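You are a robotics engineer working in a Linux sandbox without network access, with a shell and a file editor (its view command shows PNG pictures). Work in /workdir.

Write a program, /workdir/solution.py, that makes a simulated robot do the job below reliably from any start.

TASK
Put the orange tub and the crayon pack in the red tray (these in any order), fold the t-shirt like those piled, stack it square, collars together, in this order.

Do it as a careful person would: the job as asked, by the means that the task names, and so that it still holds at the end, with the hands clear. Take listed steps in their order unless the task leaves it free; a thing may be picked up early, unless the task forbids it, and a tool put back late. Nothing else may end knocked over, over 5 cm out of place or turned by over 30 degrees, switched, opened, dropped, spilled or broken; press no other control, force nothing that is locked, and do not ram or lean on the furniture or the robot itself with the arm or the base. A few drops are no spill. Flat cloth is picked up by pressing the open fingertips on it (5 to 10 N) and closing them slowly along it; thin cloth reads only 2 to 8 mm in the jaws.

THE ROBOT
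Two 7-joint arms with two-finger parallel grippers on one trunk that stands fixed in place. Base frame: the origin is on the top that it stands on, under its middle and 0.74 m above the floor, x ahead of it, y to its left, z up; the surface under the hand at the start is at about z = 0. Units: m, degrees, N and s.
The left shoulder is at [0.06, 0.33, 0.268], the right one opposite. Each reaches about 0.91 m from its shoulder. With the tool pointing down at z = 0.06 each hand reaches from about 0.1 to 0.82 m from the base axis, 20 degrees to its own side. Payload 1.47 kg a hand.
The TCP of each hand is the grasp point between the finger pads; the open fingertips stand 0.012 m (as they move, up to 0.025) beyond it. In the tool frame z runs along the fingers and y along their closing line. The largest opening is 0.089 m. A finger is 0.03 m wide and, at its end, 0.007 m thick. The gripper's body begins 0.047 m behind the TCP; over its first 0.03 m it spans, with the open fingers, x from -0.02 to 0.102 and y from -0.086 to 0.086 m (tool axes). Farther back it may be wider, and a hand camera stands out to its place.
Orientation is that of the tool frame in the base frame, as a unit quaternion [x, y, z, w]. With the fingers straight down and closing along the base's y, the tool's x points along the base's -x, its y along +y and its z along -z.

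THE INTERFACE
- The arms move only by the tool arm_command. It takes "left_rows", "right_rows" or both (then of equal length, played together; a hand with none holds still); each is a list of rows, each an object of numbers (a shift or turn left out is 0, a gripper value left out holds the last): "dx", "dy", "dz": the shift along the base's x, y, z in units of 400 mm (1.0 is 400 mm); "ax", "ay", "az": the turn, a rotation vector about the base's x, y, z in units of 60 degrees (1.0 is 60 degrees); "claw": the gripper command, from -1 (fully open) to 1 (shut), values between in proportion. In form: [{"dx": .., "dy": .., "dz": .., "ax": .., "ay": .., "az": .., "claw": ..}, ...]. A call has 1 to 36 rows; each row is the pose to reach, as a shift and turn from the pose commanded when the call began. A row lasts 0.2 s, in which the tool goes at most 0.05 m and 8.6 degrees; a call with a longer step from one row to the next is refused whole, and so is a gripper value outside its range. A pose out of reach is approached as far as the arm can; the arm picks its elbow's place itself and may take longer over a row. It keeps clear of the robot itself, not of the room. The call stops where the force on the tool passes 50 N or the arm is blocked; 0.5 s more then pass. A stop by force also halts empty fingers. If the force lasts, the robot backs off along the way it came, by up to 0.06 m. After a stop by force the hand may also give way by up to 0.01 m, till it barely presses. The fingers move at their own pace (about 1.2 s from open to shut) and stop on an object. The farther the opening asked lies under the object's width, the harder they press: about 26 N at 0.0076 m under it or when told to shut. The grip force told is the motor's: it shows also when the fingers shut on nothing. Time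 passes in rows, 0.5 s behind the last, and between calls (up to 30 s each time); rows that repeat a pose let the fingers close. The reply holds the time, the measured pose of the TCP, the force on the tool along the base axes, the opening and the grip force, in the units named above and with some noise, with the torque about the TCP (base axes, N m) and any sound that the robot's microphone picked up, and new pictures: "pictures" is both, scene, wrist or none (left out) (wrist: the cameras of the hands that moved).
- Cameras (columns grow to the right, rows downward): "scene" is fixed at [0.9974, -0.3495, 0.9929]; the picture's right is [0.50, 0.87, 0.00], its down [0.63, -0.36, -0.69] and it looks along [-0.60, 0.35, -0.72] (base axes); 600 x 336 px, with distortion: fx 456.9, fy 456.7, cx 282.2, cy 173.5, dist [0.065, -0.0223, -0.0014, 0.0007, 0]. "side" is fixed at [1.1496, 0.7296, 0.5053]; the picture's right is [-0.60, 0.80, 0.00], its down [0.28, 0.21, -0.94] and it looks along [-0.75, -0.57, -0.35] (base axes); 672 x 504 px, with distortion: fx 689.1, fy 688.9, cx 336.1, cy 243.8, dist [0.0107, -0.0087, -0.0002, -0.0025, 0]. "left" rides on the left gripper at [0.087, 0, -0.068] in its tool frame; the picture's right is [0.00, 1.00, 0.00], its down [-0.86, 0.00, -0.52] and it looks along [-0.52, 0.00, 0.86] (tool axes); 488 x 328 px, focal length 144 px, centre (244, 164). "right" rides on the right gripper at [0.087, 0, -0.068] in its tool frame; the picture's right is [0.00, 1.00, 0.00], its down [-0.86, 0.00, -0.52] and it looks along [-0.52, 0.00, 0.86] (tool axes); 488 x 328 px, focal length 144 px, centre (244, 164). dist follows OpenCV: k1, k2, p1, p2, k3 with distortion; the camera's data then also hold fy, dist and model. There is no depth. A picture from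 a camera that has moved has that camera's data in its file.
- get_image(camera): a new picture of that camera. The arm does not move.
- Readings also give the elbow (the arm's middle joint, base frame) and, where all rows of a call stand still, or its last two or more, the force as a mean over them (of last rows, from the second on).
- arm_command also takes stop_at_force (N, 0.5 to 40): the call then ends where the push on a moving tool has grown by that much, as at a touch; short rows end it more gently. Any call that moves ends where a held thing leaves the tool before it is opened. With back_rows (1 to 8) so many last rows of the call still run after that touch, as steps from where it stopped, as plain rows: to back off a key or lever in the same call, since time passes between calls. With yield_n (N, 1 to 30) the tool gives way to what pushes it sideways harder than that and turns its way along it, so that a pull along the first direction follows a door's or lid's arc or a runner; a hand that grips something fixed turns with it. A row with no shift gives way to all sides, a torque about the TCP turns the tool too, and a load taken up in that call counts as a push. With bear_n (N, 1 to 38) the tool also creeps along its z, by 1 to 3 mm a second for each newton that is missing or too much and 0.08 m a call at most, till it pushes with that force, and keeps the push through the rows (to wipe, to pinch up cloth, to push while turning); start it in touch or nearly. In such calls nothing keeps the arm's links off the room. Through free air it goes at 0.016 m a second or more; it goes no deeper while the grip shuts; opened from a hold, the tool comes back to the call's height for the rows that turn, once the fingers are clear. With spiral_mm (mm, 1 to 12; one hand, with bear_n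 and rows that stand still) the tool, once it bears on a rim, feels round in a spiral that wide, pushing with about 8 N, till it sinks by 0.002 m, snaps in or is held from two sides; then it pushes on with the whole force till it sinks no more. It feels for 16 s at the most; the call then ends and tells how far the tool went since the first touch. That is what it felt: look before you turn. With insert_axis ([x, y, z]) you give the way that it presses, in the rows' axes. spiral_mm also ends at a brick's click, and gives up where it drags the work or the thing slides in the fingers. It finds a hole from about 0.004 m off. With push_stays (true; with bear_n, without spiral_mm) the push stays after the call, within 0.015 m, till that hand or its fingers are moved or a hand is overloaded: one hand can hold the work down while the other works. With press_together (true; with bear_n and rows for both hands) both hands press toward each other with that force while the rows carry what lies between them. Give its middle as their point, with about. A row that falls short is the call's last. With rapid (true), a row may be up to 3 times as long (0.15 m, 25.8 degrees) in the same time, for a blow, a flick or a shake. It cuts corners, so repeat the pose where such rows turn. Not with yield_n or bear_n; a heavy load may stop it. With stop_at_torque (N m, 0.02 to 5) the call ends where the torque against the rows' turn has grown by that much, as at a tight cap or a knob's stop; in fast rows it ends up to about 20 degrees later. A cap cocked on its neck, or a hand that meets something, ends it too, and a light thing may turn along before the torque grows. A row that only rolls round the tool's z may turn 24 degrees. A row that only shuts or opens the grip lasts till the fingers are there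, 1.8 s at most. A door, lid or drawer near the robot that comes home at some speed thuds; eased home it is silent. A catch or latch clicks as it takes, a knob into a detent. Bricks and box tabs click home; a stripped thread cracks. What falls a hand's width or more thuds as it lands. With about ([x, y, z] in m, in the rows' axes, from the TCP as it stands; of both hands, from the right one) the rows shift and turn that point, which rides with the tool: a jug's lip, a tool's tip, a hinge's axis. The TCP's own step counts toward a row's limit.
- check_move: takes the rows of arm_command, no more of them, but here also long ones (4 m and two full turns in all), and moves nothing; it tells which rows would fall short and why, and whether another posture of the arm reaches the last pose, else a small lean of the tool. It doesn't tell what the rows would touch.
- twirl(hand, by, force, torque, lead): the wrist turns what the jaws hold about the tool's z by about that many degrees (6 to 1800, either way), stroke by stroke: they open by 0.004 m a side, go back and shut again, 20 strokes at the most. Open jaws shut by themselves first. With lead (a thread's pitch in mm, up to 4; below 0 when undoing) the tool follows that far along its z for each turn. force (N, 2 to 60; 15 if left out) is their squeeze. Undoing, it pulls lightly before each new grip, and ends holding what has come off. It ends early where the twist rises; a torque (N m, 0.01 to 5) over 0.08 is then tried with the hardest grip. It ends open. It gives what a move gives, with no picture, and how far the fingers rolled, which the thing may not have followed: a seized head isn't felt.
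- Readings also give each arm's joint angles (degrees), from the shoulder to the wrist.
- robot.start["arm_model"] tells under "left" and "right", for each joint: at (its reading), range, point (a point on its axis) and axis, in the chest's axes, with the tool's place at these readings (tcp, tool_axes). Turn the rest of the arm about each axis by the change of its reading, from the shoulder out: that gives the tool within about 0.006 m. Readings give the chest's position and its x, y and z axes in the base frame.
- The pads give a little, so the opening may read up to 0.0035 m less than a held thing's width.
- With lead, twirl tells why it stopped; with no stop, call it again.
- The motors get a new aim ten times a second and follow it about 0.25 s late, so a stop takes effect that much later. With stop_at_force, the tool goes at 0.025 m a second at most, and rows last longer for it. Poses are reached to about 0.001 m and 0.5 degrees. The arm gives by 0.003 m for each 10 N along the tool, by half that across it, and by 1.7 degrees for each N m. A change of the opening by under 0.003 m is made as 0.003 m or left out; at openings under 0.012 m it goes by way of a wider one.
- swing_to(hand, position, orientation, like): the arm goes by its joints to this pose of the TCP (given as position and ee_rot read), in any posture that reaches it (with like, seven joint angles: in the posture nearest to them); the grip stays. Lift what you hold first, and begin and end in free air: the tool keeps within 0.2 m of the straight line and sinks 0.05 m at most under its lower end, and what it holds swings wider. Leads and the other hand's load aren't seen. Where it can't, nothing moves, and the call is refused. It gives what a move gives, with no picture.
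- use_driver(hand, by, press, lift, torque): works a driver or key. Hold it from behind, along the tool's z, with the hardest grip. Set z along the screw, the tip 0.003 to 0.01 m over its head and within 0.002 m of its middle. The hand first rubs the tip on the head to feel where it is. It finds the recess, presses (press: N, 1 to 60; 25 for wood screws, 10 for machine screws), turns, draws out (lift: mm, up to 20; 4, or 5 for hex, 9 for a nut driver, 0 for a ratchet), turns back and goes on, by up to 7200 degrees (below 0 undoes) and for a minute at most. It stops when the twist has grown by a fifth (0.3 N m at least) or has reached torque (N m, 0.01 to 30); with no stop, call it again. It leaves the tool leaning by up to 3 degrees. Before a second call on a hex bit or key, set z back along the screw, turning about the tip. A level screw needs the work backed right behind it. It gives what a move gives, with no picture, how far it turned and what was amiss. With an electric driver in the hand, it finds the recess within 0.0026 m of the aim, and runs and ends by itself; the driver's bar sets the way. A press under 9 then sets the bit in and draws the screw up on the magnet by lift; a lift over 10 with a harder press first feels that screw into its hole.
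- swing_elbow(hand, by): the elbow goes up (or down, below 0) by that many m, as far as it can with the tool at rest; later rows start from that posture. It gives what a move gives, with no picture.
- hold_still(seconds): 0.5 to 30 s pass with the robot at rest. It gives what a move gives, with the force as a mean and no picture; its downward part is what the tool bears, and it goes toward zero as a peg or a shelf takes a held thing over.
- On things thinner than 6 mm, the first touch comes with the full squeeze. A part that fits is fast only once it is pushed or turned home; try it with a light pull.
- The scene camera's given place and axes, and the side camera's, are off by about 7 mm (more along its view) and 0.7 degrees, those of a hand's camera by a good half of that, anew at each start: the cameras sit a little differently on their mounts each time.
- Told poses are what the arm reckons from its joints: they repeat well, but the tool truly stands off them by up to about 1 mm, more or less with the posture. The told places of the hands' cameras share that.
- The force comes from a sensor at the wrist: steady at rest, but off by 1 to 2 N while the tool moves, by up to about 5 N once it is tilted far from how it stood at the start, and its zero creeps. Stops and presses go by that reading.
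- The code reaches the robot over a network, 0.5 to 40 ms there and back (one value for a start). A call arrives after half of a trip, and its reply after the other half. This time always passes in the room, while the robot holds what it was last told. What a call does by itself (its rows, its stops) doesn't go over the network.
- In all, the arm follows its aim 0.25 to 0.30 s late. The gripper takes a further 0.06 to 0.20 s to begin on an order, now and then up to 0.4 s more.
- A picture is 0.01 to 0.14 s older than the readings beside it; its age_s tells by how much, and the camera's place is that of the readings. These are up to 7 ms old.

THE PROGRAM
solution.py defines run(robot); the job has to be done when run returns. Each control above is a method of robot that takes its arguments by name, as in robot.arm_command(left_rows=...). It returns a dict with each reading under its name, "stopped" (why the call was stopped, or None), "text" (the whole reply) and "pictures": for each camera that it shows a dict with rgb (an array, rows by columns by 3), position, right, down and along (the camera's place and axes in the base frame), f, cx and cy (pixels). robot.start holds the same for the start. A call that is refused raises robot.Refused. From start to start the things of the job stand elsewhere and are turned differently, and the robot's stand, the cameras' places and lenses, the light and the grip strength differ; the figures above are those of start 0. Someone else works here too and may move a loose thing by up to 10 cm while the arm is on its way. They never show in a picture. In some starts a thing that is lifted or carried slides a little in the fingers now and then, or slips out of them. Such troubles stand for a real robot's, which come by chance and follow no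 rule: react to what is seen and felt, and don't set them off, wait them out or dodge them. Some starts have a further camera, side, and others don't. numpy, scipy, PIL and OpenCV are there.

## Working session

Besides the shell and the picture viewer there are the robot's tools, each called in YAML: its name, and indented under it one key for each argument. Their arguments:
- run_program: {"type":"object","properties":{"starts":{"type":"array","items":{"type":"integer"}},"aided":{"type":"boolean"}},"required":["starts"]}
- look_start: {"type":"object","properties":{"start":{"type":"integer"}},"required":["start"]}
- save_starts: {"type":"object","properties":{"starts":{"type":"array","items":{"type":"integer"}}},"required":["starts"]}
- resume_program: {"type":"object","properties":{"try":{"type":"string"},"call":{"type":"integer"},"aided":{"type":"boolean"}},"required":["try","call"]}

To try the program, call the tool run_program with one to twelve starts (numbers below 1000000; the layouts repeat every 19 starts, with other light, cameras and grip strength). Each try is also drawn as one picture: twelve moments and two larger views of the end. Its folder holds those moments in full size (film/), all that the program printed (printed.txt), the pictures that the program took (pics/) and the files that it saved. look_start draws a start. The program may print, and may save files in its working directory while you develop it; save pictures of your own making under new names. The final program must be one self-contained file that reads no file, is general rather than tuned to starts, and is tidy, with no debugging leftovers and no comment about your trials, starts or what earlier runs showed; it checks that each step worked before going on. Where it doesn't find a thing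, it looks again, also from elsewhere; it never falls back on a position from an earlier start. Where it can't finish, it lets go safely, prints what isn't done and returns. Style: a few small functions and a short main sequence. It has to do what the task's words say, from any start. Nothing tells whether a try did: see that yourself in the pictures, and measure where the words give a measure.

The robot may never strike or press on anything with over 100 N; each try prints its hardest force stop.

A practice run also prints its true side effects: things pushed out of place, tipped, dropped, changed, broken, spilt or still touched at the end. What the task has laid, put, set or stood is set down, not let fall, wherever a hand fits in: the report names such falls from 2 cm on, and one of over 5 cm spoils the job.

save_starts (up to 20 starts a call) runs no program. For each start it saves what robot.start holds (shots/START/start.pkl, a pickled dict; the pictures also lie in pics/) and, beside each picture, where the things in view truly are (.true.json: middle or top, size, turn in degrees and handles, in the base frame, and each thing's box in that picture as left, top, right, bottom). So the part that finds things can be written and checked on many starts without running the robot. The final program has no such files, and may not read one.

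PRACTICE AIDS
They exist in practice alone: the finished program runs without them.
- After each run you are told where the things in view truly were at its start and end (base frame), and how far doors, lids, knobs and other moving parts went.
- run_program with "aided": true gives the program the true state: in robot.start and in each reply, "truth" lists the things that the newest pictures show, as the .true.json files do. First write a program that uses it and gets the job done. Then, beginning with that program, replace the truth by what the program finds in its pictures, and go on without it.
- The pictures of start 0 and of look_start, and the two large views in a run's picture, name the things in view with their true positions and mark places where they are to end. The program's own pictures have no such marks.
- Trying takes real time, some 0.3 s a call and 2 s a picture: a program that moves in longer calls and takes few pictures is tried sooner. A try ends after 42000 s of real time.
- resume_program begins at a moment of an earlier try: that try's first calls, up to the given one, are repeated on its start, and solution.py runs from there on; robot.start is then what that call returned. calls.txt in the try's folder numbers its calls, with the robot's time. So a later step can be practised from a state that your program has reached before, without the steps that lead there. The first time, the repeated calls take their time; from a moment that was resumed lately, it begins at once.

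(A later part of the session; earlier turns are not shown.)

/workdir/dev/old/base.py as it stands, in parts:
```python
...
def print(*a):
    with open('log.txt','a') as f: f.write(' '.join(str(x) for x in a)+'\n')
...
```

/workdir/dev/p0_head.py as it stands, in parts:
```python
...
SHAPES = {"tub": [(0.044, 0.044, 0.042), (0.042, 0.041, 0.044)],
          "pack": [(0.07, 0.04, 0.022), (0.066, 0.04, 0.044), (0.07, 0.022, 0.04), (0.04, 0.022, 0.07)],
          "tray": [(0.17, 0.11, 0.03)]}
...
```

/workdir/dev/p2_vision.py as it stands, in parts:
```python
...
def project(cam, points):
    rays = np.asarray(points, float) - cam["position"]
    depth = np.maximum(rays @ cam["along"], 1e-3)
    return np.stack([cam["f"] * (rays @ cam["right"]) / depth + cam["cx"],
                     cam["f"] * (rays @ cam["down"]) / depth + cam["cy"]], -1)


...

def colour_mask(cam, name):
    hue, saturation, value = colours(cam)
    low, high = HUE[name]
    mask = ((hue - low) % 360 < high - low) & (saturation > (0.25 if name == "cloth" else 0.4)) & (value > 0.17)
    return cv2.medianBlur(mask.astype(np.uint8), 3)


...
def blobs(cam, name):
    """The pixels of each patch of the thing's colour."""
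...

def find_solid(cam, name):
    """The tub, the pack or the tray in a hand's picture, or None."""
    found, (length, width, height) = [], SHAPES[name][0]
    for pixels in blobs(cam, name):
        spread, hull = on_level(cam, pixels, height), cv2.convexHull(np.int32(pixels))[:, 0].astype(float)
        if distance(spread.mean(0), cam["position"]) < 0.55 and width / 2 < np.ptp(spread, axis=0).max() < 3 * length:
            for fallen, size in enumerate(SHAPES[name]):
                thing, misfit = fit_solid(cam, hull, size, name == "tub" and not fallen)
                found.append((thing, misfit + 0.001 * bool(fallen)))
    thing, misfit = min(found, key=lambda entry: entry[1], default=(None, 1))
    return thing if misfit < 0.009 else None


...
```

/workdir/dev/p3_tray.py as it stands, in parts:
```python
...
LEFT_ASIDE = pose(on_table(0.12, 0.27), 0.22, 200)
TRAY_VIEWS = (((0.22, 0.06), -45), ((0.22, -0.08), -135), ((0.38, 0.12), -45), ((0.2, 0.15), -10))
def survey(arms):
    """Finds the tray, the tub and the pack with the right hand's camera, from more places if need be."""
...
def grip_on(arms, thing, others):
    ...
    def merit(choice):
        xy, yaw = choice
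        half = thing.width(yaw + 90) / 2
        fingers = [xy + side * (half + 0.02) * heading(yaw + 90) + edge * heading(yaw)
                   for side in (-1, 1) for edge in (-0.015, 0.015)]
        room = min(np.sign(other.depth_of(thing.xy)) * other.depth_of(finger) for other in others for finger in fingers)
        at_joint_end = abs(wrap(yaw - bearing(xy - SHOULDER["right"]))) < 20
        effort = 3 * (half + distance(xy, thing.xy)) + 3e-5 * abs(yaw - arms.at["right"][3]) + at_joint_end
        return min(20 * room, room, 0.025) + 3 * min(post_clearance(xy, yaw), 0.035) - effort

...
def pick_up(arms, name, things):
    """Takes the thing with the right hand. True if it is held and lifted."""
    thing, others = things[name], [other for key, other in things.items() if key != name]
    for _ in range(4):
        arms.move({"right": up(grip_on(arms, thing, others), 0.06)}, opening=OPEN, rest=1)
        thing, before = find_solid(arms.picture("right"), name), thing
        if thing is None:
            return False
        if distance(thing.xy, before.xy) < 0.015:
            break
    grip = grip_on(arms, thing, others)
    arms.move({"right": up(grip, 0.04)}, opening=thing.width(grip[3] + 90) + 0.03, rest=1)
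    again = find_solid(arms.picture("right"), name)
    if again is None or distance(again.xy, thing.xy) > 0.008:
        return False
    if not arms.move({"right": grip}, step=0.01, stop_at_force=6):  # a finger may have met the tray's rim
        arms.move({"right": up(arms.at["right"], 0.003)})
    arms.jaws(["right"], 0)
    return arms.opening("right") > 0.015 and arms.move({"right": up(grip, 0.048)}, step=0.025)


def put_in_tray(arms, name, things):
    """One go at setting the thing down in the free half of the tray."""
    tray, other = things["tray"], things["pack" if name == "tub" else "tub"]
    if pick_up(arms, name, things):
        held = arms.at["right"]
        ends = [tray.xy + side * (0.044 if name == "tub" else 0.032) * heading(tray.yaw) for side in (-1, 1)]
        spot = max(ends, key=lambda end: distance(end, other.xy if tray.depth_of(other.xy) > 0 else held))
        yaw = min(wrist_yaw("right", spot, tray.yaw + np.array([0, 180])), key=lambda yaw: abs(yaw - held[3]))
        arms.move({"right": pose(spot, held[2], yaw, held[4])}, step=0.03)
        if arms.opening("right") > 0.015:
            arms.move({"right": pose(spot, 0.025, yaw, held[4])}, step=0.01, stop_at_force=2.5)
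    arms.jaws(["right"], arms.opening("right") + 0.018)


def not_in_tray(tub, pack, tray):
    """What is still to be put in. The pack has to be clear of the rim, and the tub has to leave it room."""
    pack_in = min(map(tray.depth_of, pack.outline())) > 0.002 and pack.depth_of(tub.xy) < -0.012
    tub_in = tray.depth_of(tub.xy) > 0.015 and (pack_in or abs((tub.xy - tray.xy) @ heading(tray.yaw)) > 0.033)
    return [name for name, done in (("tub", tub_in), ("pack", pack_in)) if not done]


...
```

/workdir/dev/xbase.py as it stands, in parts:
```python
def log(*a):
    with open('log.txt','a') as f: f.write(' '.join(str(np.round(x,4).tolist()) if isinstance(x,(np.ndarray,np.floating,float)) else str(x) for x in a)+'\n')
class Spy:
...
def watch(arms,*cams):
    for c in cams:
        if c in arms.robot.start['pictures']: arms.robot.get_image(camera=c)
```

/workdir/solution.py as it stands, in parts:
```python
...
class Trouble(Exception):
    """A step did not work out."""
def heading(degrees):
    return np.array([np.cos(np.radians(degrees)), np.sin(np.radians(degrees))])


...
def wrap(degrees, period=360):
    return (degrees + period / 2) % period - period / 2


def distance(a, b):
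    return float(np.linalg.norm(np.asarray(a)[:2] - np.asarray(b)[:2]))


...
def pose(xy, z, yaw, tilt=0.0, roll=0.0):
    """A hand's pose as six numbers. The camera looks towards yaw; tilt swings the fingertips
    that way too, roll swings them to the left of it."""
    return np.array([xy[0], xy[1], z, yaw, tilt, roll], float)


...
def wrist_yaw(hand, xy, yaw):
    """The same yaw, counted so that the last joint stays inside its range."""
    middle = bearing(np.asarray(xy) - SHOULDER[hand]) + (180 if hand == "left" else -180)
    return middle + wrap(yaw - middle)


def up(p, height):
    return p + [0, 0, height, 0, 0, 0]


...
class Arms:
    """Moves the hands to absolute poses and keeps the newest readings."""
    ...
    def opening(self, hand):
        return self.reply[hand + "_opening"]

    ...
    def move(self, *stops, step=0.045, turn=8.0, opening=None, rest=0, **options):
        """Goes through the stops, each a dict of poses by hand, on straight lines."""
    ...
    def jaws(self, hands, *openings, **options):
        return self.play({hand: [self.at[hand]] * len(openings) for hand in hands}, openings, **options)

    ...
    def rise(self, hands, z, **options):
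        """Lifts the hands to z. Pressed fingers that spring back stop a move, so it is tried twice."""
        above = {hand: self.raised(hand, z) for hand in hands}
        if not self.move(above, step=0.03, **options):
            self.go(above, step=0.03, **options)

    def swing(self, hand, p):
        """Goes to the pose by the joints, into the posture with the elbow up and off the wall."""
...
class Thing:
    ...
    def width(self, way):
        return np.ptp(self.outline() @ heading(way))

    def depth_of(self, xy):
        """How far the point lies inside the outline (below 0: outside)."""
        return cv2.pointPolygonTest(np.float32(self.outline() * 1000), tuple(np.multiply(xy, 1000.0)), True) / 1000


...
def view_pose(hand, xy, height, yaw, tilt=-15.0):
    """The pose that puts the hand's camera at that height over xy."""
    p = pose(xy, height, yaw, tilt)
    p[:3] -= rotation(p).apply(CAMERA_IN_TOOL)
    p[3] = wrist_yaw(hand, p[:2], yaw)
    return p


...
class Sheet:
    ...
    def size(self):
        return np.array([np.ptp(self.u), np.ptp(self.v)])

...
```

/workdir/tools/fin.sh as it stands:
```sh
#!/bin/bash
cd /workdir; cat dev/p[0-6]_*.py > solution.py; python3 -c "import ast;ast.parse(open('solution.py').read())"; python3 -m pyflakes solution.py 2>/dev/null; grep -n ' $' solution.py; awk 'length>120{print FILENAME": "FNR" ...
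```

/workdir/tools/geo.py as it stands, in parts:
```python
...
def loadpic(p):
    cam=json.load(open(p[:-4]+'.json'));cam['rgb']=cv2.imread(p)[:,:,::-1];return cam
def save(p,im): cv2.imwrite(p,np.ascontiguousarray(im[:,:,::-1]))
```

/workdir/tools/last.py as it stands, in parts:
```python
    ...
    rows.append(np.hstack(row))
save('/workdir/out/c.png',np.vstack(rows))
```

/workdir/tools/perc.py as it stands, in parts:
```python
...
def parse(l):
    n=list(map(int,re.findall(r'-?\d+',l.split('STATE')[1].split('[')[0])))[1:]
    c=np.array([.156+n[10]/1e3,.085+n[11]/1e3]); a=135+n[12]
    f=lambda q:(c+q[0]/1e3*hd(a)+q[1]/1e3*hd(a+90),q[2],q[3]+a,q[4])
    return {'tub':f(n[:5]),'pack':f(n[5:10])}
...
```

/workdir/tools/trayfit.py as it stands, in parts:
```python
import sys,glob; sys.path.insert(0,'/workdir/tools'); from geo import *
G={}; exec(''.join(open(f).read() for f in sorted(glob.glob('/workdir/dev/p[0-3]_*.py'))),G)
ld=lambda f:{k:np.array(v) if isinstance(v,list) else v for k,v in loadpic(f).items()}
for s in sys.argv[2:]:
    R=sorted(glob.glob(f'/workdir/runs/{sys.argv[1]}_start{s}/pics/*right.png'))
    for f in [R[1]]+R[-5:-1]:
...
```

```bash
cd /workdir; diff dev/old/p2_032.py dev/p2_vision.py | head -70; cat > tools/tm.py <<'E'
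import sys,glob; sys.path.insert(0,'/workdir/tools'); from geo import *
G={}; exec(''.join(open(f).read() for f in sorted(glob.glob('/workdir/dev/p[0-3]_*.py'))),G)
ld=lambda f:{k:np.array(v) if isinstance(v,list) else v for k,v in loadpic(f).items()}
rows=[]
for s in sys.argv[2:]:
    R=sorted(glob.glob(f'/workdir/runs/{sys.argv[1]}_start{s}/pics/*right.png')); row=[]
    for i in (-5,-4):
        cam=ld(R[i]); c=np.int32(G['project'](cam,[0.17,0.08,0.02])); h=int(0.15*144/(cam['position'][2]-0.02)); c=np.clip(c,h,[488-h,328-h])
        im=np.ascontiguousarray(cam['rgb']).copy(); m=im*0+128
        for n,col in (('tray',(200,0,0)),('tub',(255,160,0)),('pack',(255,255,0))): m[G['colour_mask'](cam,n)>0]=col
        cut=lambda a:cv2.resize(a[c[1]-h:c[1]+h,c[0]-h:c[0]+h],(280,280),interpolation=cv2.INTER_CUBIC)
        row+=[cut(im),cut(m)]
    rows.append(np.hstack(row))
save('/workdir/out/c.png',np.vstack(rows))
E
python3 tools/tm.py 035 2 3 9 10
```

```text
58,59c58
<     misfit: float = 0.0
<     round: bool = False
---
>     round: bool
66a66,68
>     def width(self, way):
>         return np.ptp(self.outline() @ heading(way))
> 
73c75,76
<     """Places a box or an upright, tapered tub on the table so that its silhouette is the pixels' hull."""
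---
>     """Places a box or an upright, tapered tub on the table so that its silhouette is the pixels' hull.
>     Gives it with the misfit that remains."""
80c83
<         rim = Thing(x[:2], x[2], size, round=is_round).outline()
---
>         rim = Thing(x[:2], x[2], size, is_round).outline()
88c91,105
<     return Thing(best.x[:2], best.x[2], size, float(np.sqrt(np.mean(best.fun ** 2))), is_round)
---
>     return Thing(best.x[:2], best.x[2], size, is_round), float(np.sqrt(np.mean(best.fun ** 2)))
> 
> 
> def blobs(cam, name):
>     """The pixels of each patch of the thing's colour."""
>     mask, gaps = colour_mask(cam, name), [5]
>     if name == "tub":  # yellow on red has an orange fringe, and the tub's label may cut it in two
>         mask[cv2.dilate(colour_mask(cam, "pack"), np.ones((7, 7), np.uint8)) > 0] = 0
>         gaps.append(int(0.03 * cam["f"] / (cam["position"][2] - 0.04)))
>     for gap in gaps:
>         count, labels = cv2.connectedComponents(cv2.dilate(mask, np.ones((gap, gap), np.uint8)))
>         for label in range(1, count):
>             pixels = np.argwhere((labels == label) & (mask > 0))[:, ::-1]
>             if len(pixels) >= 30 and pixels.min() > 0 and (pixels.max(0) < np.array(mask.shape[::-1]) - 1).all():
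>                 yield pixels
93,110c110,118
<     mask, size = colour_mask(cam, name), SIZE[name]
<     count, labels = cv2.connectedComponents(cv2.dilate(mask, np.ones((5, 5), np.uint8)))
<     shapes = [(size, name == "tub")]
<     if name != "tray":
<         shapes.append(((size[0], size[2], size[1]), False))  # fallen on its side
<     found = []
<     for label in range(1, count):
<         pixels = np.argwhere((labels == label) & (mask > 0))[:, ::-1]
<         spread = on_level(cam, pixels, size[2])
<         cut = pixels.min() < 1 or (pixels.max(0) > np.array(mask.shape[::-1]) - 2).any()
<         if len(pixels) < 30 or cut or distance(spread.mean(0), cam["position"]) > 0.55:
<             continue
<         if 0.5 * size[1] < np.ptp(spread, axis=0).max() < 3 * size[0]:
<             for rank, shape in enumerate(shapes):
<                 thing = fit_solid(cam, cv2.convexHull(np.int32(pixels))[:, 0].astype(float), *shape)
<                 found.append((thing.misfit + 0.001 * rank, thing))
<     best = min(found, key=lambda entry: entry[0], default=(1, None))
<     return best[1] if best[0] < 0.004 + 0.03 * size[0] else None
---
>     found, (length, width, height) = [], SHAPES[name][0]
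>     for pixels in blobs(cam, name):
>         spread, hull = on_level(cam, pixels, height), cv2.convexHull(np.int32(pixels))[:, 0].astype(float)
>         if distance(spread.mean(0), cam["position"]) < 0.55 and width / 2 < np.ptp(spread, axis=0).max() < 3 * length:
>             for fallen, size in enumerate(SHAPES[name]):
>                 thing, misfit = fit_solid(cam, hull, size, name == "tub" and not fallen)
>                 found.append((thing, misfit + 0.001 * bool(fallen)))
>     thing, misfit = min(found, key=lambda entry: entry[1], default=(None, 1))
>     return thing if misfit < 0.009 else None
```

View /workdir/out/c.png

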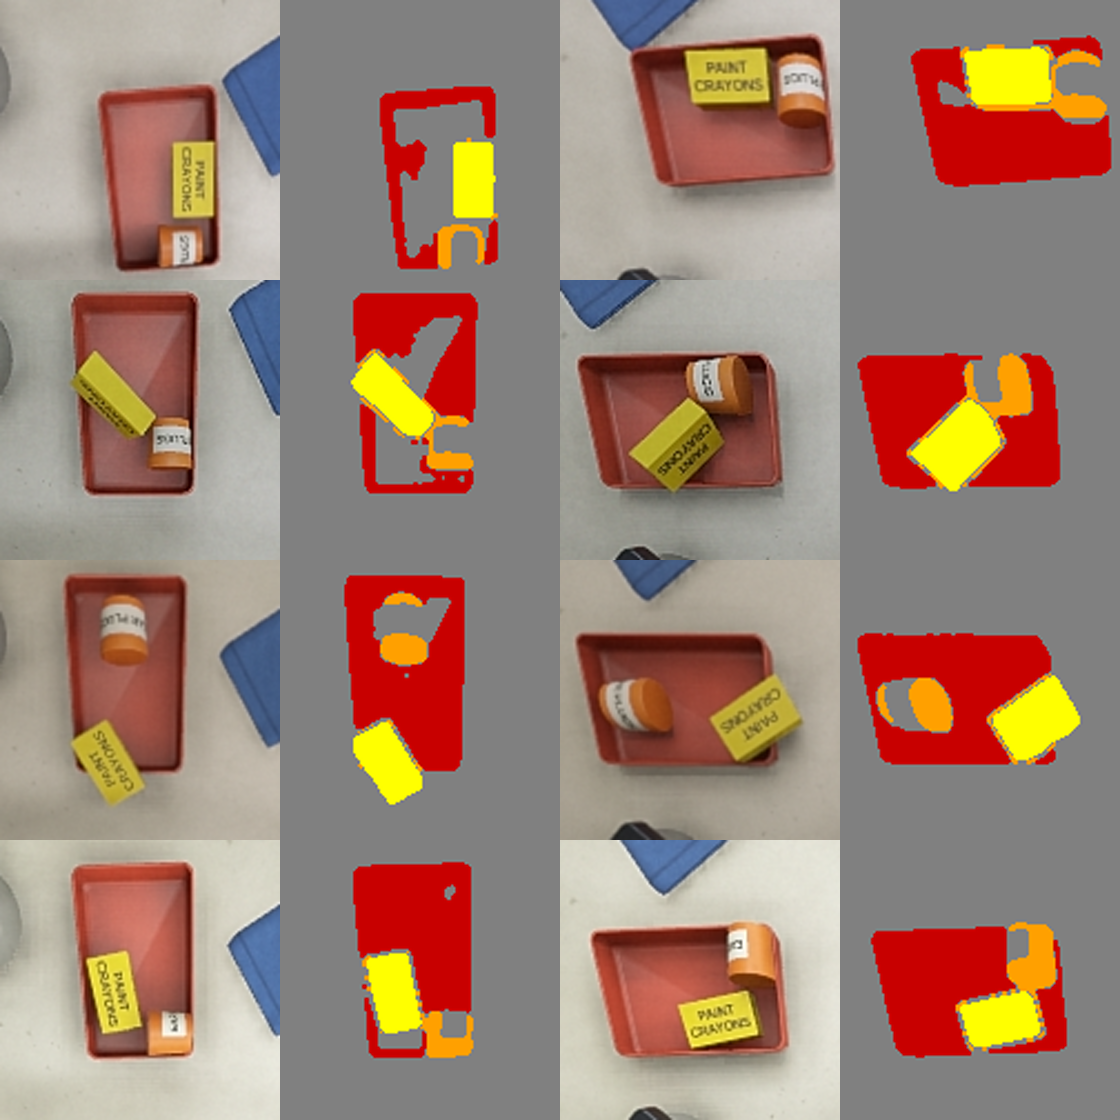

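```bash
cd /workdir; python3 - <<'E'
p='dev/p2_vision.py'; s=open(p).read()
a=s.index('def blobs'); b=s.index('def find_solid')
s=s[:a]+'''def blobs(cam, name):
    """The pixels of each patch of the thing's colour, then of patches that a label or another thing may part."""
    mask, (_, width, height) = colour_mask(cam, name), SHAPES[name][0]
    if name == "tub":  # yellow on red has an orange fringe
        mask[cv2.dilate(colour_mask(cam, "pack"), np.ones((7, 7), np.uint8)) > 0] = 0
    for gap in (5, int(0.7 * width * cam["f"] / (cam["position"][2] - height))):
        count, labels = cv2.connectedComponents(cv2.dilate(mask, np.ones((gap, gap), np.uint8)))
        for label in range(1, count):
            pixels = np.argwhere((labels == label) & (mask > 0))[:, ::-1]
            if len(pixels) >= 30 and pixels.min() > 0 and (pixels.max(0) < np.array(mask.shape[::-1]) - 1).all():
                yield pixels


'''+s[b:]
s=s.replace("return thing if misfit < 0.009 else None","return thing if misfit < 0.006 + 0.07 * length else None")
open(p,'w').write(s)
E
cat > tools/trayall.py <<'E'
import sys,glob,re,time; sys.path.insert(0,'/workdir/tools'); from geo import *
G={}; exec(''.join(open(f).read() for f in sorted(glob.glob('/workdir/dev/p[0-3]_*.py'))),G); hd=G['heading']
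ld=lambda f:{k:np.array(v) if isinstance(v,list) else v for k,v in loadpic(f).items()}
E=[]
for run in sorted(glob.glob(f'/workdir/runs/{sys.argv[1]}_*')):
    R=sorted(glob.glob(run+'/pics/*right.png'))[1:]; L=open(run+'/log.txt').read().split('\n'); idx=[i for i,l in enumerate(L) if 'get_image right' in l]
    for f,i in zip(R,idx):
        cam=ld(f)
        if cam['position'][2]<0.3: continue
        e=G['mount_error'](cam)
        if e is not None: cam['position']=cam['position']+e@np.array([cam['right'],cam['down'],cam['along']])
        st=[l for l in L[i:] if 'STATE' in l or 'DROP' in l or 'FAILED' in l]
        t0=time.process_time(); t=G['find_solid'](cam,'tray'); dt=time.process_time()-t0
        if st and 'STATE' in st[0]:
            n=list(map(int,re.findall(r'-?\d+',st[0].split('tray(')[1])))[:3]; c=np.array([.156+n[0]/1e3,.085+n[1]/1e3])
            if t: E.append((G['distance'](t.xy,c)*1e3,abs(G['wrap'](t.yaw-135-n[2],180)),dt))
            if t is None or E[-1][0]>5 or E[-1][1]>3: print(run[-7:],f[-13:-10],'NONE' if t is None else np.round(E[-1],1))
        elif st and 'FAILED' in st[0]: print(run[-7:],f[-13:-10],'failed view',t and (np.round(t.xy,3),round(t.yaw%180)))
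print(len(E),np.round(np.percentile(E,[50,90,100],axis=0),2))
E
python3 tools/trayall.py 035
```

```text
_start0 053 failed view (array([0.155, 0.086]), 136)
_start0 055 failed view (array([0.153, 0.085]), 136)
_start0 058 failed view None
_start0 060 failed view (array([0.157, 0.086]), 136)
start10 054 failed view (array([0.155, 0.084]), 137)
start10 056 failed view (array([0.151, 0.081]), 134)
start10 059 failed view None
start10 061 failed view (array([0.155, 0.084]), 137)
_start2 068 failed view (array([0.214, 0.065]), 138)
_start2 070 failed view (array([0.21 , 0.068]), 139)
_start2 073 failed view (array([0.214, 0.066]), 139)
_start2 075 failed view (array([0.215, 0.066]), 139)
_start3 086 failed view (array([0.16 , 0.086]), 135)
_start3 088 failed view (array([0.155, 0.083]), 136)
_start3 091 failed view None
_start3 093 failed view (array([0.16 , 0.088]), 136)
_start7 158 [10.4  0.2  0. ]
_start7 189 [10.5  0.4  0. ]
_start8 114 [5.1 0.7 0. ]
_start9 071 failed view (array([0.155, 0.083]), 135)
_start9 074 failed view (array([0.155, 0.087]), 135)
_start9 076 failed view None
_start9 079 failed view (array([0.157, 0.085]), 136)
101 [[ 1.97  0.43  0.05]
 [ 3.78  0.93  0.06]
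 [10.47  2.66  0.08]]
```

```bash
cd /workdir; awk '/DROP 1/{f=1} f{print} /STATE 2/&&f{exit}' runs/035_start7/log.txt | cut -c1-170; echo; awk '/DROP 1/{f=1} f{print} /STATE 1/&&f{exit}' runs/035_start6/log.txt | cut -c1-170;  awk '/DROP 0/{f=1} f{print} /STATE 2/&&f{exit}' runs/035_start5/log.txt | cut -c1-170
```

```text
DROP 1 pack -58 -62
[60] t=73.4 R [-0.318, 0.263, 0.076] F[0.0, -0.2, 0.0] op0.0749  
[61] t=75.2 R [-0.352, 0.191, 0.273] F[0.7, 0.0, 0.1] op0.0889  
[62] get_image right
   STATE 0 tub(-42,2,z25,y13,t0) pack(-38,-82,z20,y7,t90) tray(-1,1,y0,t0) ['pack'] h 0.042 0.04
[63] check_move 
[64] t=78.4 R [-0.298, 0.284, 0.087] F[-0.1, -0.2, 0.1] op0.0889  
[65] get_image right
[66] check_move 
[67] t=81.7 R [-0.296, 0.284, 0.068] F[-0.4, -0.2, -0.3] op0.0521  
[68] get_image right
[69] t=83.5 R [-0.295, 0.284, 0.052] F[-0.2, -0.1, 1.0] op0.0521 stopped in row 4 (right hand): the force on the tool changed by as much as was asked; the commanded  
[70] t=84.2 R [-0.295, 0.284, 0.054] F[-0.1, -0.1, -0.2] op0.0521  
[71] t=85.6 R [-0.295, 0.284, 0.055] F[0.0, 0.0, 1.8] op0.022  
[72] t=86.4 R [-0.297, 0.284, 0.076] F[-0.2, 0.4, -0.6] op0.022  
[73] t=87.7 R [-0.38, 0.352, 0.076] F[1.2, 0.9, -0.3] op0.022  
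[74] t=89.5 R [-0.38, 0.353, 0.055] F[0.0, -0.1, 1.0] op0.022 stopped in row 4 (right hand): the force on the tool changed by as much as was asked; the commanded  
[75] t=90.6 R [-0.38, 0.353, 0.055] F[-0.1, -0.2, 0.0] op0.0399  
[76] t=92.8 R [-0.353, 0.19, 0.272] F[0.5, 0.3, -0.1] op0.0885  
[77] get_image right
   STATE 1 tub(-42,0,z25,y13,t0) pack(5,-66,z20,y0,t90) tray(-66,-29,y0,t0) ['pack'] h 0.042 0.04
[78] check_move 
[79] t=96.2 R [-0.372, 0.354, 0.088] F[-0.2, -0.1, 0.0] op0.0885  
[80] get_image right
[81] check_move 
[82] t=97.3 R [-0.37, 0.352, 0.068] F[0.1, -0.1, 0.1] op0.0885  
[83] get_image right
[84] t=99.7 R [-0.369, 0.353, 0.028] F[-0.1, -0.1, 0.2] op0.0885  
[85] t=101.5 R [-0.369, 0.353, 0.029] F[-0.1, -0.3, 0.7] op0.0699  
[86] t=102.5 R [-0.37, 0.353, 0.075] F[-0.1, -0.3, -0.6] op0.0699  
[87] t=105.4 R [-0.447, 0.376, 0.075] F[-0.1, -0.1, -0.5] op0.0699  
[88] t=106.9 R [-0.447, 0.376, 0.054] F[-0.1, 0.0, -0.4] op0.0699  SHORT
[89] t=108.0 R [-0.447, 0.378, 0.054] F[-0.1, -0.3, 0.1] op0.0882  
[90] t=113.8 R [-0.353, 0.191, 0.272] F[0.3, 0.4, -0.2] op0.0882  
[91] get_image right
   STATE 2 tub(-42,0,z25,y13,t0) pack(43,0,z24,y-90,t90) tray(-66,-30,y0,t0) [] h 0.042 0.04

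DROP 1 pack -76 -25
[56] t=64.4 R [-0.355, 0.244, 0.075] F[-0.4, -0.1, -0.2] op0.0749  
[57] t=66.2 R [-0.352, 0.191, 0.273] F[0.1, 0.2, 0.2] op0.0889  
[58] get_image right
   STATE 0 tub(38,1,z25,y83,t180) pack(-62,-21,z32,y7,t29) tray(2,1,y0,t0) ['pack'] h 0.042 0.022
[59] check_move 
[60] t=68.2 R [-0.355, 0.258, 0.087] F[-0.4, 0.5, 0.0] op0.0889  
[61] get_image right
[62] check_move 
[63] t=69.4 R [-0.356, 0.253, 0.068] F[-0.3, 0.1, -0.1] op0.07  
[64] get_image right
[65] t=71.2 R [-0.354, 0.253, 0.049] F[-0.3, 0.2, 1.9] op0.07 stopped in row 4 (right hand): the force on the tool changed by as much as was asked; the commanded  
[66] t=72.0 R [-0.355, 0.253, 0.051] F[-0.2, 0.1, 0.1] op0.07  
[67] t=74.2 R [-0.354, 0.254, 0.054] F[-0.6, -0.8, 5.8] op0.0399  
[68] t=74.9 R [-0.355, 0.253, 0.076] F[0.1, 0.3, -0.7] op0.0399  
[69] t=75.9 R [-0.378, 0.289, 0.076] F[-0.1, 0.4, -0.6] op0.0399  
[70] t=77.7 R [-0.378, 0.288, 0.054] F[0.1, 0.5, 0.6] op0.0399 stopped in row 4 (right hand): the force on the tool changed by as much as was asked; the commanded  
[71] t=78.8 R [-0.378, 0.288, 0.054] F[-0.1, 0.1, 0.1] op0.0581  
[72] t=81.0 R [-0.353, 0.19, 0.272] F[-0.2, 0.2, -0.2] op0.0889  
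[73] get_image right
   STATE 1 tub(38,1,z25,y83,t180) pack(-31,10,z15,y-2,t0) tray(6,8,y2,t0) [] h 0.042 0.022
DROP 0 tub -55 -35
[15] t=18.3 R [-0.347, 0.265, 0.082] F[-0.2, -0.3, 0.0] op0.0749  
[16] t=20.4 R [-0.353, 0.191, 0.272] F[-0.3, -0.6, -0.4] op0.0888  
[17] get_image right
   STATE 0 tub(-39,1,z25,y2,t85) pack(-219,81,z11,y-39,t0) tray(0,0,y0,t0) ['pack'] h 0.042 0.022
[18] check_move 
[19] t=22.7 R [-0.463, 0.101, 0.088] F[-0.2, -0.2, 0.1] op0.0888  
[20] get_image right
[21] check_move 
[22] t=23.8 R [-0.462, 0.101, 0.068] F[0.0, -0.2, -0.1] op0.0696  
[23] get_image right
[24] t=26.1 R [-0.463, 0.101, 0.028] F[-0.2, -0.6, -0.3] op0.0696  
[25] t=27.4 R [-0.463, 0.101, 0.028] F[-0.1, -0.5, 0.6] op0.0401  
[26] t=28.4 R [-0.462, 0.101, 0.076] F[0.1, -0.4, -0.3] op0.0401  
[27] t=30.9 R [-0.382, 0.353, 0.076] F[0.2, -0.8, -0.6] op0.0401  
[28] t=31.8 R [-0.381, 0.353, 0.076] F[-0.2, -0.1, 0.4] op0.0401 stopped in row 1 (right hand): the force on the tool changed by as much as was asked; the commanded  
[29] t=33.0 R [-0.381, 0.353, 0.076] F[-0.2, -0.4, 0.0] op0.0581  
[30] t=35.0 R [-0.353, 0.191, 0.272] F[-0.2, -0.7, -0.7] op0.0888  
[31] get_image right
[32] t=38.6 R [-0.517, 0.159, 0.272] F[0.1, -0.5, 0.3] op0.0888  
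[33] get_image right
   STATE 1 tub(-60,-3,z25,y-3,t85) pack(58,3,z30,y0,t152) tray(0,0,y0,t0) ['pack'] h 0.044 0.022
[34] check_move 
[35] t=42.6 R [-0.387, 0.388, 0.088] F[0.1, -0.1, 0.0] op0.0888  
[36] get_image right
[37] check_move 
[38] t=43.7 R [-0.384, 0.382, 0.067] F[0.0, -0.3, 0.4] op0.0701  
[39] get_image right
[40] t=45.9 R [-0.384, 0.382, 0.041] F[0.0, -1.2, 2.8] op0.0703 stopped in row 4 (right hand): the force on the tool changed by as much as was asked; the commanded  
[41] t=46.7 R [-0.384, 0.382, 0.044] F[-0.2, -0.3, 0.4] op0.0701  
[42] t=48.0 R [-0.383, 0.382, 0.044] F[-0.1, -0.5, 0.9] op0.0401  
[43] t=49.0 R [-0.384, 0.382, 0.076] F[-0.5, -0.1, -0.5] op0.0401  
[44] t=49.8 R [-0.382, 0.353, 0.076] F[0.1, -0.2, 0.1] op0.0401  
[45] t=52.0 R [-0.382, 0.353, 0.044] F[-0.4, -1.0, 1.4] op0.0401 stopped in row 5 (right hand): the force on the tool changed by as much as was asked; the commanded  
[46] t=53.1 R [-0.382, 0.353, 0.044] F[-0.3, -0.5, 0.3] op0.0581  
[47] t=58.9 R [-0.352, 0.191, 0.272] F[-0.2, -0.6, -0.5] op0.0888  
[48] get_image right
   STATE 2 tub(-60,-3,z25,y-3,t85) pack(28,2,z30,y0,t152) tray(-1,1,y0,t0) [] h 0.044 0.022
```

```bash
cd /workdir; python3 - <<'E'
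import glob,cv2,numpy as np
R=sorted(glob.glob('runs/035_start5/pics/*right.png'))[1:]; L=open('runs/035_start5/log.txt').read().split('\n'); calls=[int(l[1:l.index(']')]) for l in L if 'get_image right' in l]
ims=[]
for c in (31,33,36,39,48):
    f=R[calls.index(c)]; im=cv2.imread(f)[20:240,130:360]; im=cv2.resize(im,None,fx=1.4,fy=1.4,interpolation=cv2.INTER_CUBIC); cv2.putText(im,str(c),(5,15),0,0.5,(0,0,0),1); ims.append(im)
cv2.imwrite('out/a.png',np.hstack(ims))
E
sed -n '/^\[48\]/,/STATE 0/p' runs/035_start5/log.txt | cut -c1-150
```

```text
[48] get_image right
   STATE 2 tub(-60,-3,z25,y-3,t85) pack(28,2,z30,y0,t152) tray(-1,1,y0,t0) [] h 0.044 0.022
[49] check_move 
[50] t=61.1 R [-0.384, 0.359, 0.087] F[-0.2, -0.2, 0.2] op0.0888  
[51] get_image right
[52] check_move 
[53] t=62.2 R [-0.382, 0.35, 0.068] F[-0.5, -0.4, 0.0] op0.0701  
[54] get_image right
[55] t=64.4 R [-0.382, 0.349, 0.041] F[-0.1, -0.1, 0.6] op0.0701 stopped in row 5 (right hand): the force on the tool changed by as much as was asked;
[56] t=65.2 R [-0.382, 0.35, 0.044] F[0.1, -0.2, 0.4] op0.0701  
[57] t=67.1 R [-0.382, 0.35, 0.044] F[-0.1, -0.3, 0.6] op0.0401  
[58] t=68.1 R [-0.382, 0.35, 0.076] F[0.3, -0.2, -0.1] op0.0401  
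[59] t=69.4 R [-0.347, 0.244, 0.075] F[-0.5, -0.1, -0.4] op0.0401  
DROP 1 pack -78 -34
[60] t=70.8 R [-0.347, 0.244, 0.076] F[0.0, -0.2, 0.2] op0.0751  
[61] t=72.5 R [-0.352, 0.191, 0.271] F[0.2, -0.4, -0.6] op0.0888  
[62] get_image right
   STATE 0 tub(-28,26,z25,y-19,t85) pack(-32,-14,z24,y-7,t90) tray(20,-27,y0,t0) [] h 0.044 0.04
```

View /workdir/out/a.png

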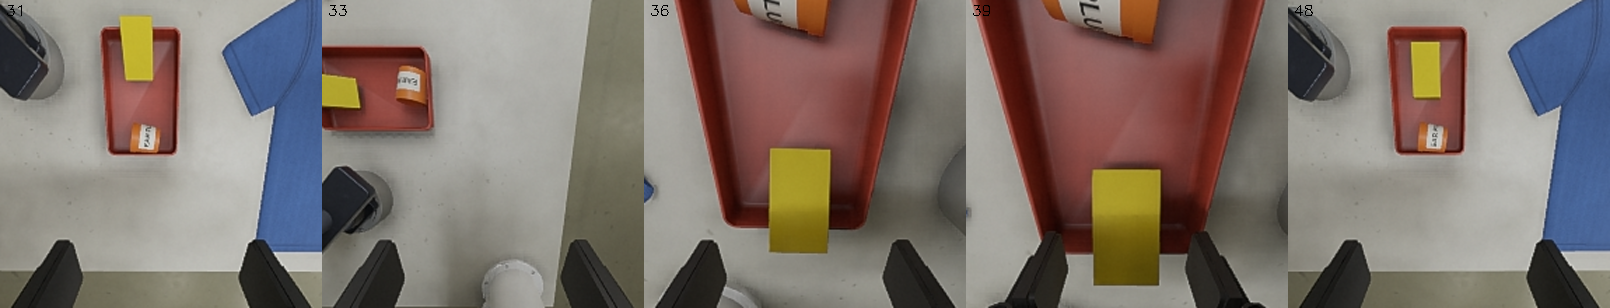

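```bash
cd /workdir; ls runs/035_start5/film; python3 - <<'E'
import glob,cv2,numpy as np
R=sorted(glob.glob('runs/035_start5/pics/*right.png'))[1:]; L=open('runs/035_start5/log.txt').read().split('\n'); calls=[int(l[1:l.index(']')]) for l in L if 'get_image right' in l]
ims=[]
for c in (51,54):
    f=R[calls.index(c)]; im=cv2.imread(f)[20:280,130:360]; im=cv2.resize(im,None,fx=2,fy=2,interpolation=cv2.INTER_CUBIC); cv2.putText(im,str(c),(5,15),0,0.5,(0,0,0),1); ims.append(im)
cv2.imwrite('out/a.png',np.hstack(ims))
E
```

```text
00_0s.png
01_12s.png
02_24s.png
03_39s.png
04_49s.png
05_64s.png
06_69s.png
07_81s.png
08_94s.png
09_107s.png
10_120s.png
11_128s.png
```

View /workdir/out/a.png

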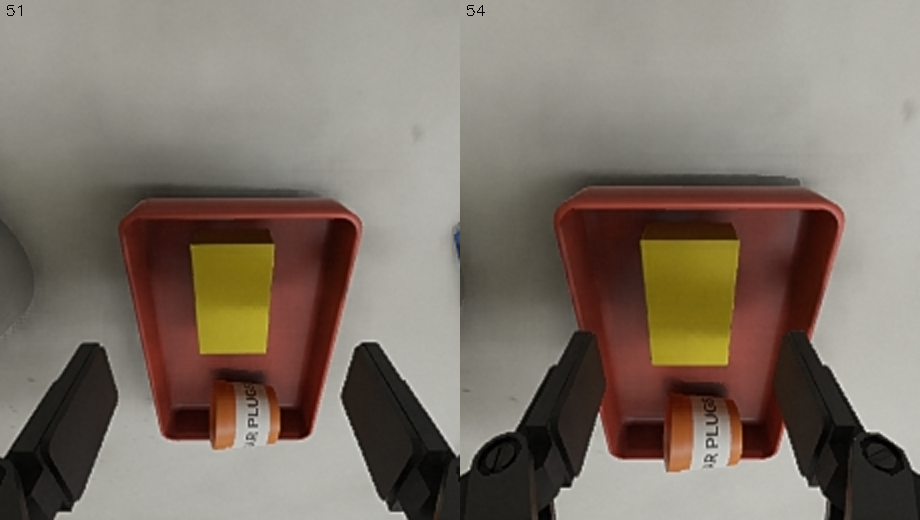

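View /workdir/runs/035_start5/film/05_64s.png

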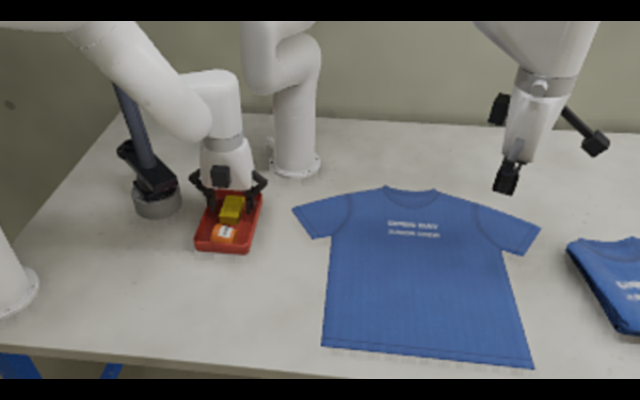

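```bash
cd /workdir; for s in 0 1 2 3 4 6 7 8 9 10 11; do echo "== $s"; grep -A1 'get_image right' runs/035_start$s/log.txt | grep -E 'R \[' | awk '{z=$6; gsub(/\]/,"",z); if (z+0<0.062) print}' | cut -c1-85; done | grep -vE '0\.0(28|34|29|33|27)\]' | head -70
```

```text
== 0
== 1
== 2
[38] t=42.7 R [-0.383, 0.342, 0.041] F[0.0, -0.2, 1.7] op0.07 stopped in row 5 (right
[52] t=56.6 R [-0.354, 0.266, 0.048] F[-0.3, 0.2, 1.4] op0.07 stopped in row 4 (right
== 3
== 4
[24] t=26.4 R [-0.367, 0.296, 0.035] F[0.2, 0.3, 0.4] op0.0736  
[65] t=80.0 R [-0.389, 0.266, 0.048] F[0.3, 1.0, 2.1] op0.0701 stopped in row 3 (righ
[77] t=91.4 R [-0.388, 0.267, 0.049] F[0.0, 1.0, 2.0] op0.0694 stopped in row 3 (righ
[104] t=120.8 R [-0.393, 0.274, 0.049] F[0.2, 0.0, 1.2] op0.0701 stopped in row 4 (ri
[118] t=140.8 R [-0.393, 0.274, 0.048] F[0.2, 0.8, 2.0] op0.0701 stopped in row 3 (ri
== 6
[65] t=71.2 R [-0.354, 0.253, 0.049] F[-0.3, 0.2, 1.9] op0.07 stopped in row 4 (right
[80] t=86.3 R [-0.377, 0.284, 0.041] F[0.3, 0.3, 1.7] op0.07 stopped in row 5 (right 
[94] t=99.3 R [-0.383, 0.259, 0.049] F[0.2, 0.4, 1.2] op0.07 stopped in row 4 (right 
[109] t=113.9 R [-0.369, 0.285, 0.049] F[0.0, 0.4, 2.5] op0.07 stopped in row 4 (righ
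[121] t=126.4 R [-0.361, 0.361, 0.04] F[-0.1, -0.3, 1.7] op0.0738 stopped in row 5 (r
[149] t=157.1 R [-0.368, 0.287, 0.049] F[0.3, 0.9, 1.7] op0.0703 stopped in row 3 (ri
== 7
[27] t=33.1 R [-0.367, 0.352, 0.038] F[-0.2, 0.2, 0.1] op0.0737 stopped in row 4 (rig
[69] t=83.5 R [-0.295, 0.284, 0.052] F[-0.2, -0.1, 1.0] op0.0521 stopped in row 4 (ri
[98] t=120.5 R [-0.452, 0.39, 0.044] F[-0.7, -0.8, 1.7] op0.0521 stopped in row 4 (ri
[112] t=136.7 R [-0.478, 0.321, 0.042] F[-0.6, 0.1, 1.3] op0.0889 stopped in row 5 (r
[124] t=153.3 R [-0.434, 0.298, 0.047] F[-0.2, 0.3, 0.8] op0.0737 stopped in row 4 (r
== 8
[52] t=59.0 R [-0.383, 0.284, 0.041] F[-0.2, -0.2, 1.8] op0.07 stopped in row 5 (righ
[66] t=71.4 R [-0.366, 0.279, 0.048] F[-0.6, -0.8, 1.7] op0.07 stopped in row 4 (righ
[78] t=83.7 R [-0.383, 0.279, 0.048] F[-0.4, -0.6, 1.5] op0.07 stopped in row 4 (righ
[117] t=131.9 R [-0.399, 0.282, 0.048] F[-0.4, -0.9, 2.1] op0.07 stopped in row 4 (ri
[129] t=143.6 R [-0.425, 0.285, 0.048] F[0.0, -0.3, 2.4] op0.07 stopped in row 3 (rig
== 9
[24] t=29.0 R [-0.394, 0.298, 0.035] F[0.2, -0.1, -0.1] op0.0736  
[52] t=71.5 R [-0.382, 0.283, 0.04] F[-0.1, -0.1, -0.1] op0.07 stopped in row 4 (righ
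== 10
[11] t=12.0 R [-0.302, 0.114, 0.035] F[-0.3, 0.2, 0.1] op0.074  
== 11
[11] t=13.5 R [-0.267, 0.298, 0.035] F[0.1, 0.1, 0.0] op0.074  
[24] t=29.9 R [-0.387, 0.289, 0.04] F[-0.4, 0.5, 1.4] op0.0736 stopped in row 5 (righ
[53] t=63.6 R [-0.38, 0.279, 0.041] F[0.2, 0.2, 1.5] op0.07 stopped in row 5 (right h
[67] t=77.2 R [-0.364, 0.313, 0.048] F[0.6, -1.2, 2.9] op0.0704 stopped in row 4 (rig
[79] t=89.6 R [-0.376, 0.311, 0.047] F[-0.4, 0.0, 2.4] op0.0704 stopped in row 4 (rig
[91] t=106.2 R [-0.416, 0.357, 0.048] F[0.4, 0.0, 1.3] op0.074 stopped in row 5 (righ
[118] t=143.1 R [-0.432, 0.333, 0.047] F[0.6, -0.3, 0.5] op0.074 stopped in row 5 (ri
```

```bash
cd /workdir; python3 - <<'E'
p='dev/p3_tray.py'; s=open(p).read()
def rep(a,b):
    global s
    assert s.count(a)==1,a
    s=s.replace(a,b)
rep("(half + 0.02) *","(half + 0.025) *")
rep("min(20 * room, room, 0.025)","min(50 * room, room, 0.02)")
rep("opening=thing.width(grip[3] + 90) + 0.03,","opening=thing.width(grip[3] + 90) + 0.024,")
rep('''    if not arms.move({"right": grip}, step=0.01, stop_at_force=6):''','''    grip[:2] += again.xy - thing.xy
    if not arms.move({"right": grip}, step=0.01, stop_at_force=6):''')
rep('''arms.move({"right": up(grip, 0.048)}, step=0.025)''','''arms.move({"right": up(arms.at["right"], 0.05)}, step=0.025)''')
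rep("stop_at_force=2.5","stop_at_force=4")
rep('''arms.opening("right") + 0.018''','''arms.opening("right") + 0.016''')
open(p,'w').write(s)
E
cat > dev/x7.py <<'E'
NAMES={'tub':'orange tub','pack':'crayon pack','tray':'red tray'}
def tstate(arms):
    T=arms.robot.truth; tr=T['red tray']; c=np.array(tr['centre'][:2]); a=tr['yaw']
    f=lambda t:'(%d,%d,z%d,y%d,t%d)'%(1e3*(t['centre'][:2]-c)@heading(a),1e3*(t['centre'][:2]-c)@heading(a+90),1e3*t['centre'][2],wrap(t['yaw']-a,180),t['tilt'])
    return 'tub'+f(T['orange tub'])+' pack'+f(T['crayon pack'])+' tray(%d,%d,y%d,t%d)'%(1e3*(c[0]-.156),1e3*(c[1]-.085),a-135,tr['tilt'])
def recover(arms,upto):
    for n in range(6):
        things = survey(arms)
        todo = not_in_tray(**things)
        log('   STATE',n,tstate(arms),todo,'h',things['tub'].size[2],things['pack'].size[2])
        if todo==upto or not todo: return things
        put_in_tray(arms, todo[0], things)
    raise Trouble('gave up')
def run(robot):
    rng=np.random.default_rng(int(np.asarray(robot.start['pictures']['scene']['rgb']).sum())%100000+1)
    arms=Arms(Spy(robot))
    arms.swing("left", LEFT_ASIDE); arms.swing("right", view_pose("right", TRAY_VIEWS[0][0], 0.36, TRAY_VIEWS[0][1]))
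    try:
        things=first=survey(arms)
        for k in range(6):
            name='pack' if k%2 else 'tub'
            if k in (2,4):
                for n,xy in (('pack',(0.27,-0.08)),('tub',(0.35,0.03))):
                    if pick_up(arms,n,things):
                        h=arms.at['right']; y=wrist_yaw('right',xy,h[3]); arms.move({'right':pose(xy,h[2],y,h[4])},step=0.03); arms.move({'right':pose(xy,0.025,y,h[4])},step=0.01,stop_at_force=4)
                    arms.jaws(['right'],arms.opening('right')+0.016); arms.rise(['right'],0.1)
                things=survey(arms); log('UNLOADED',tstate(arms))
                if min(-things['tray'].depth_of(things[n].xy) for n in ('tub','pack'))<0.03: return
            if pick_up(arms,name,things):
                grip=arms.at['right']
                tray=things['tray']; ax=135+wrap(tray.yaw-135,180)
                ends=[tray.xy+s*0.038*heading(ax) for s in (-1,1)]
                goal=max(ends,key=lambda e:distance(e,things['tub'].xy if name=='pack' and tray.depth_of(things['tub'].xy)>0 else grip))
                path=np.linspace(grip[:2],goal,100); want=rng.uniform(-0.035,0.03)
                i=next((i for i,p in enumerate(path) if tray.depth_of(p)>want),99); spot=path[i]+rng.uniform(-0.008,0.008,2)
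                yaw=min(wrist_yaw("right", spot, ax+np.array([0,180])), key=lambda yaw: abs(yaw - grip[3])); yaw=grip[3]+(yaw-grip[3])*i/99
                arms.move({'right':pose(spot,grip[2],yaw,grip[4])},step=0.03)
                log('DROP',k,name,round((spot-tray.xy)@heading(ax)*1e3),round((spot-tray.xy)@heading(ax+90)*1e3))
            arms.jaws(['right'],0.075)
            things=recover(arms,['pack'] if name=='tub' else [])
    except (Trouble,robot.Refused) as e: log('FAILED',e); watch(arms,'right','scene')
E
tools/fin.sh; python3 tools/mock.py | tail -2; cat dev/p[0-6]_*.py dev/xbase.py dev/x7.py > solution.py; python3 -c "import ast;ast.parse(open('solution.py').read())"
```

```text
  801  4555 37316 solution.py
calls 69 pics left 0
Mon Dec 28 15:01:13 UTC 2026
```

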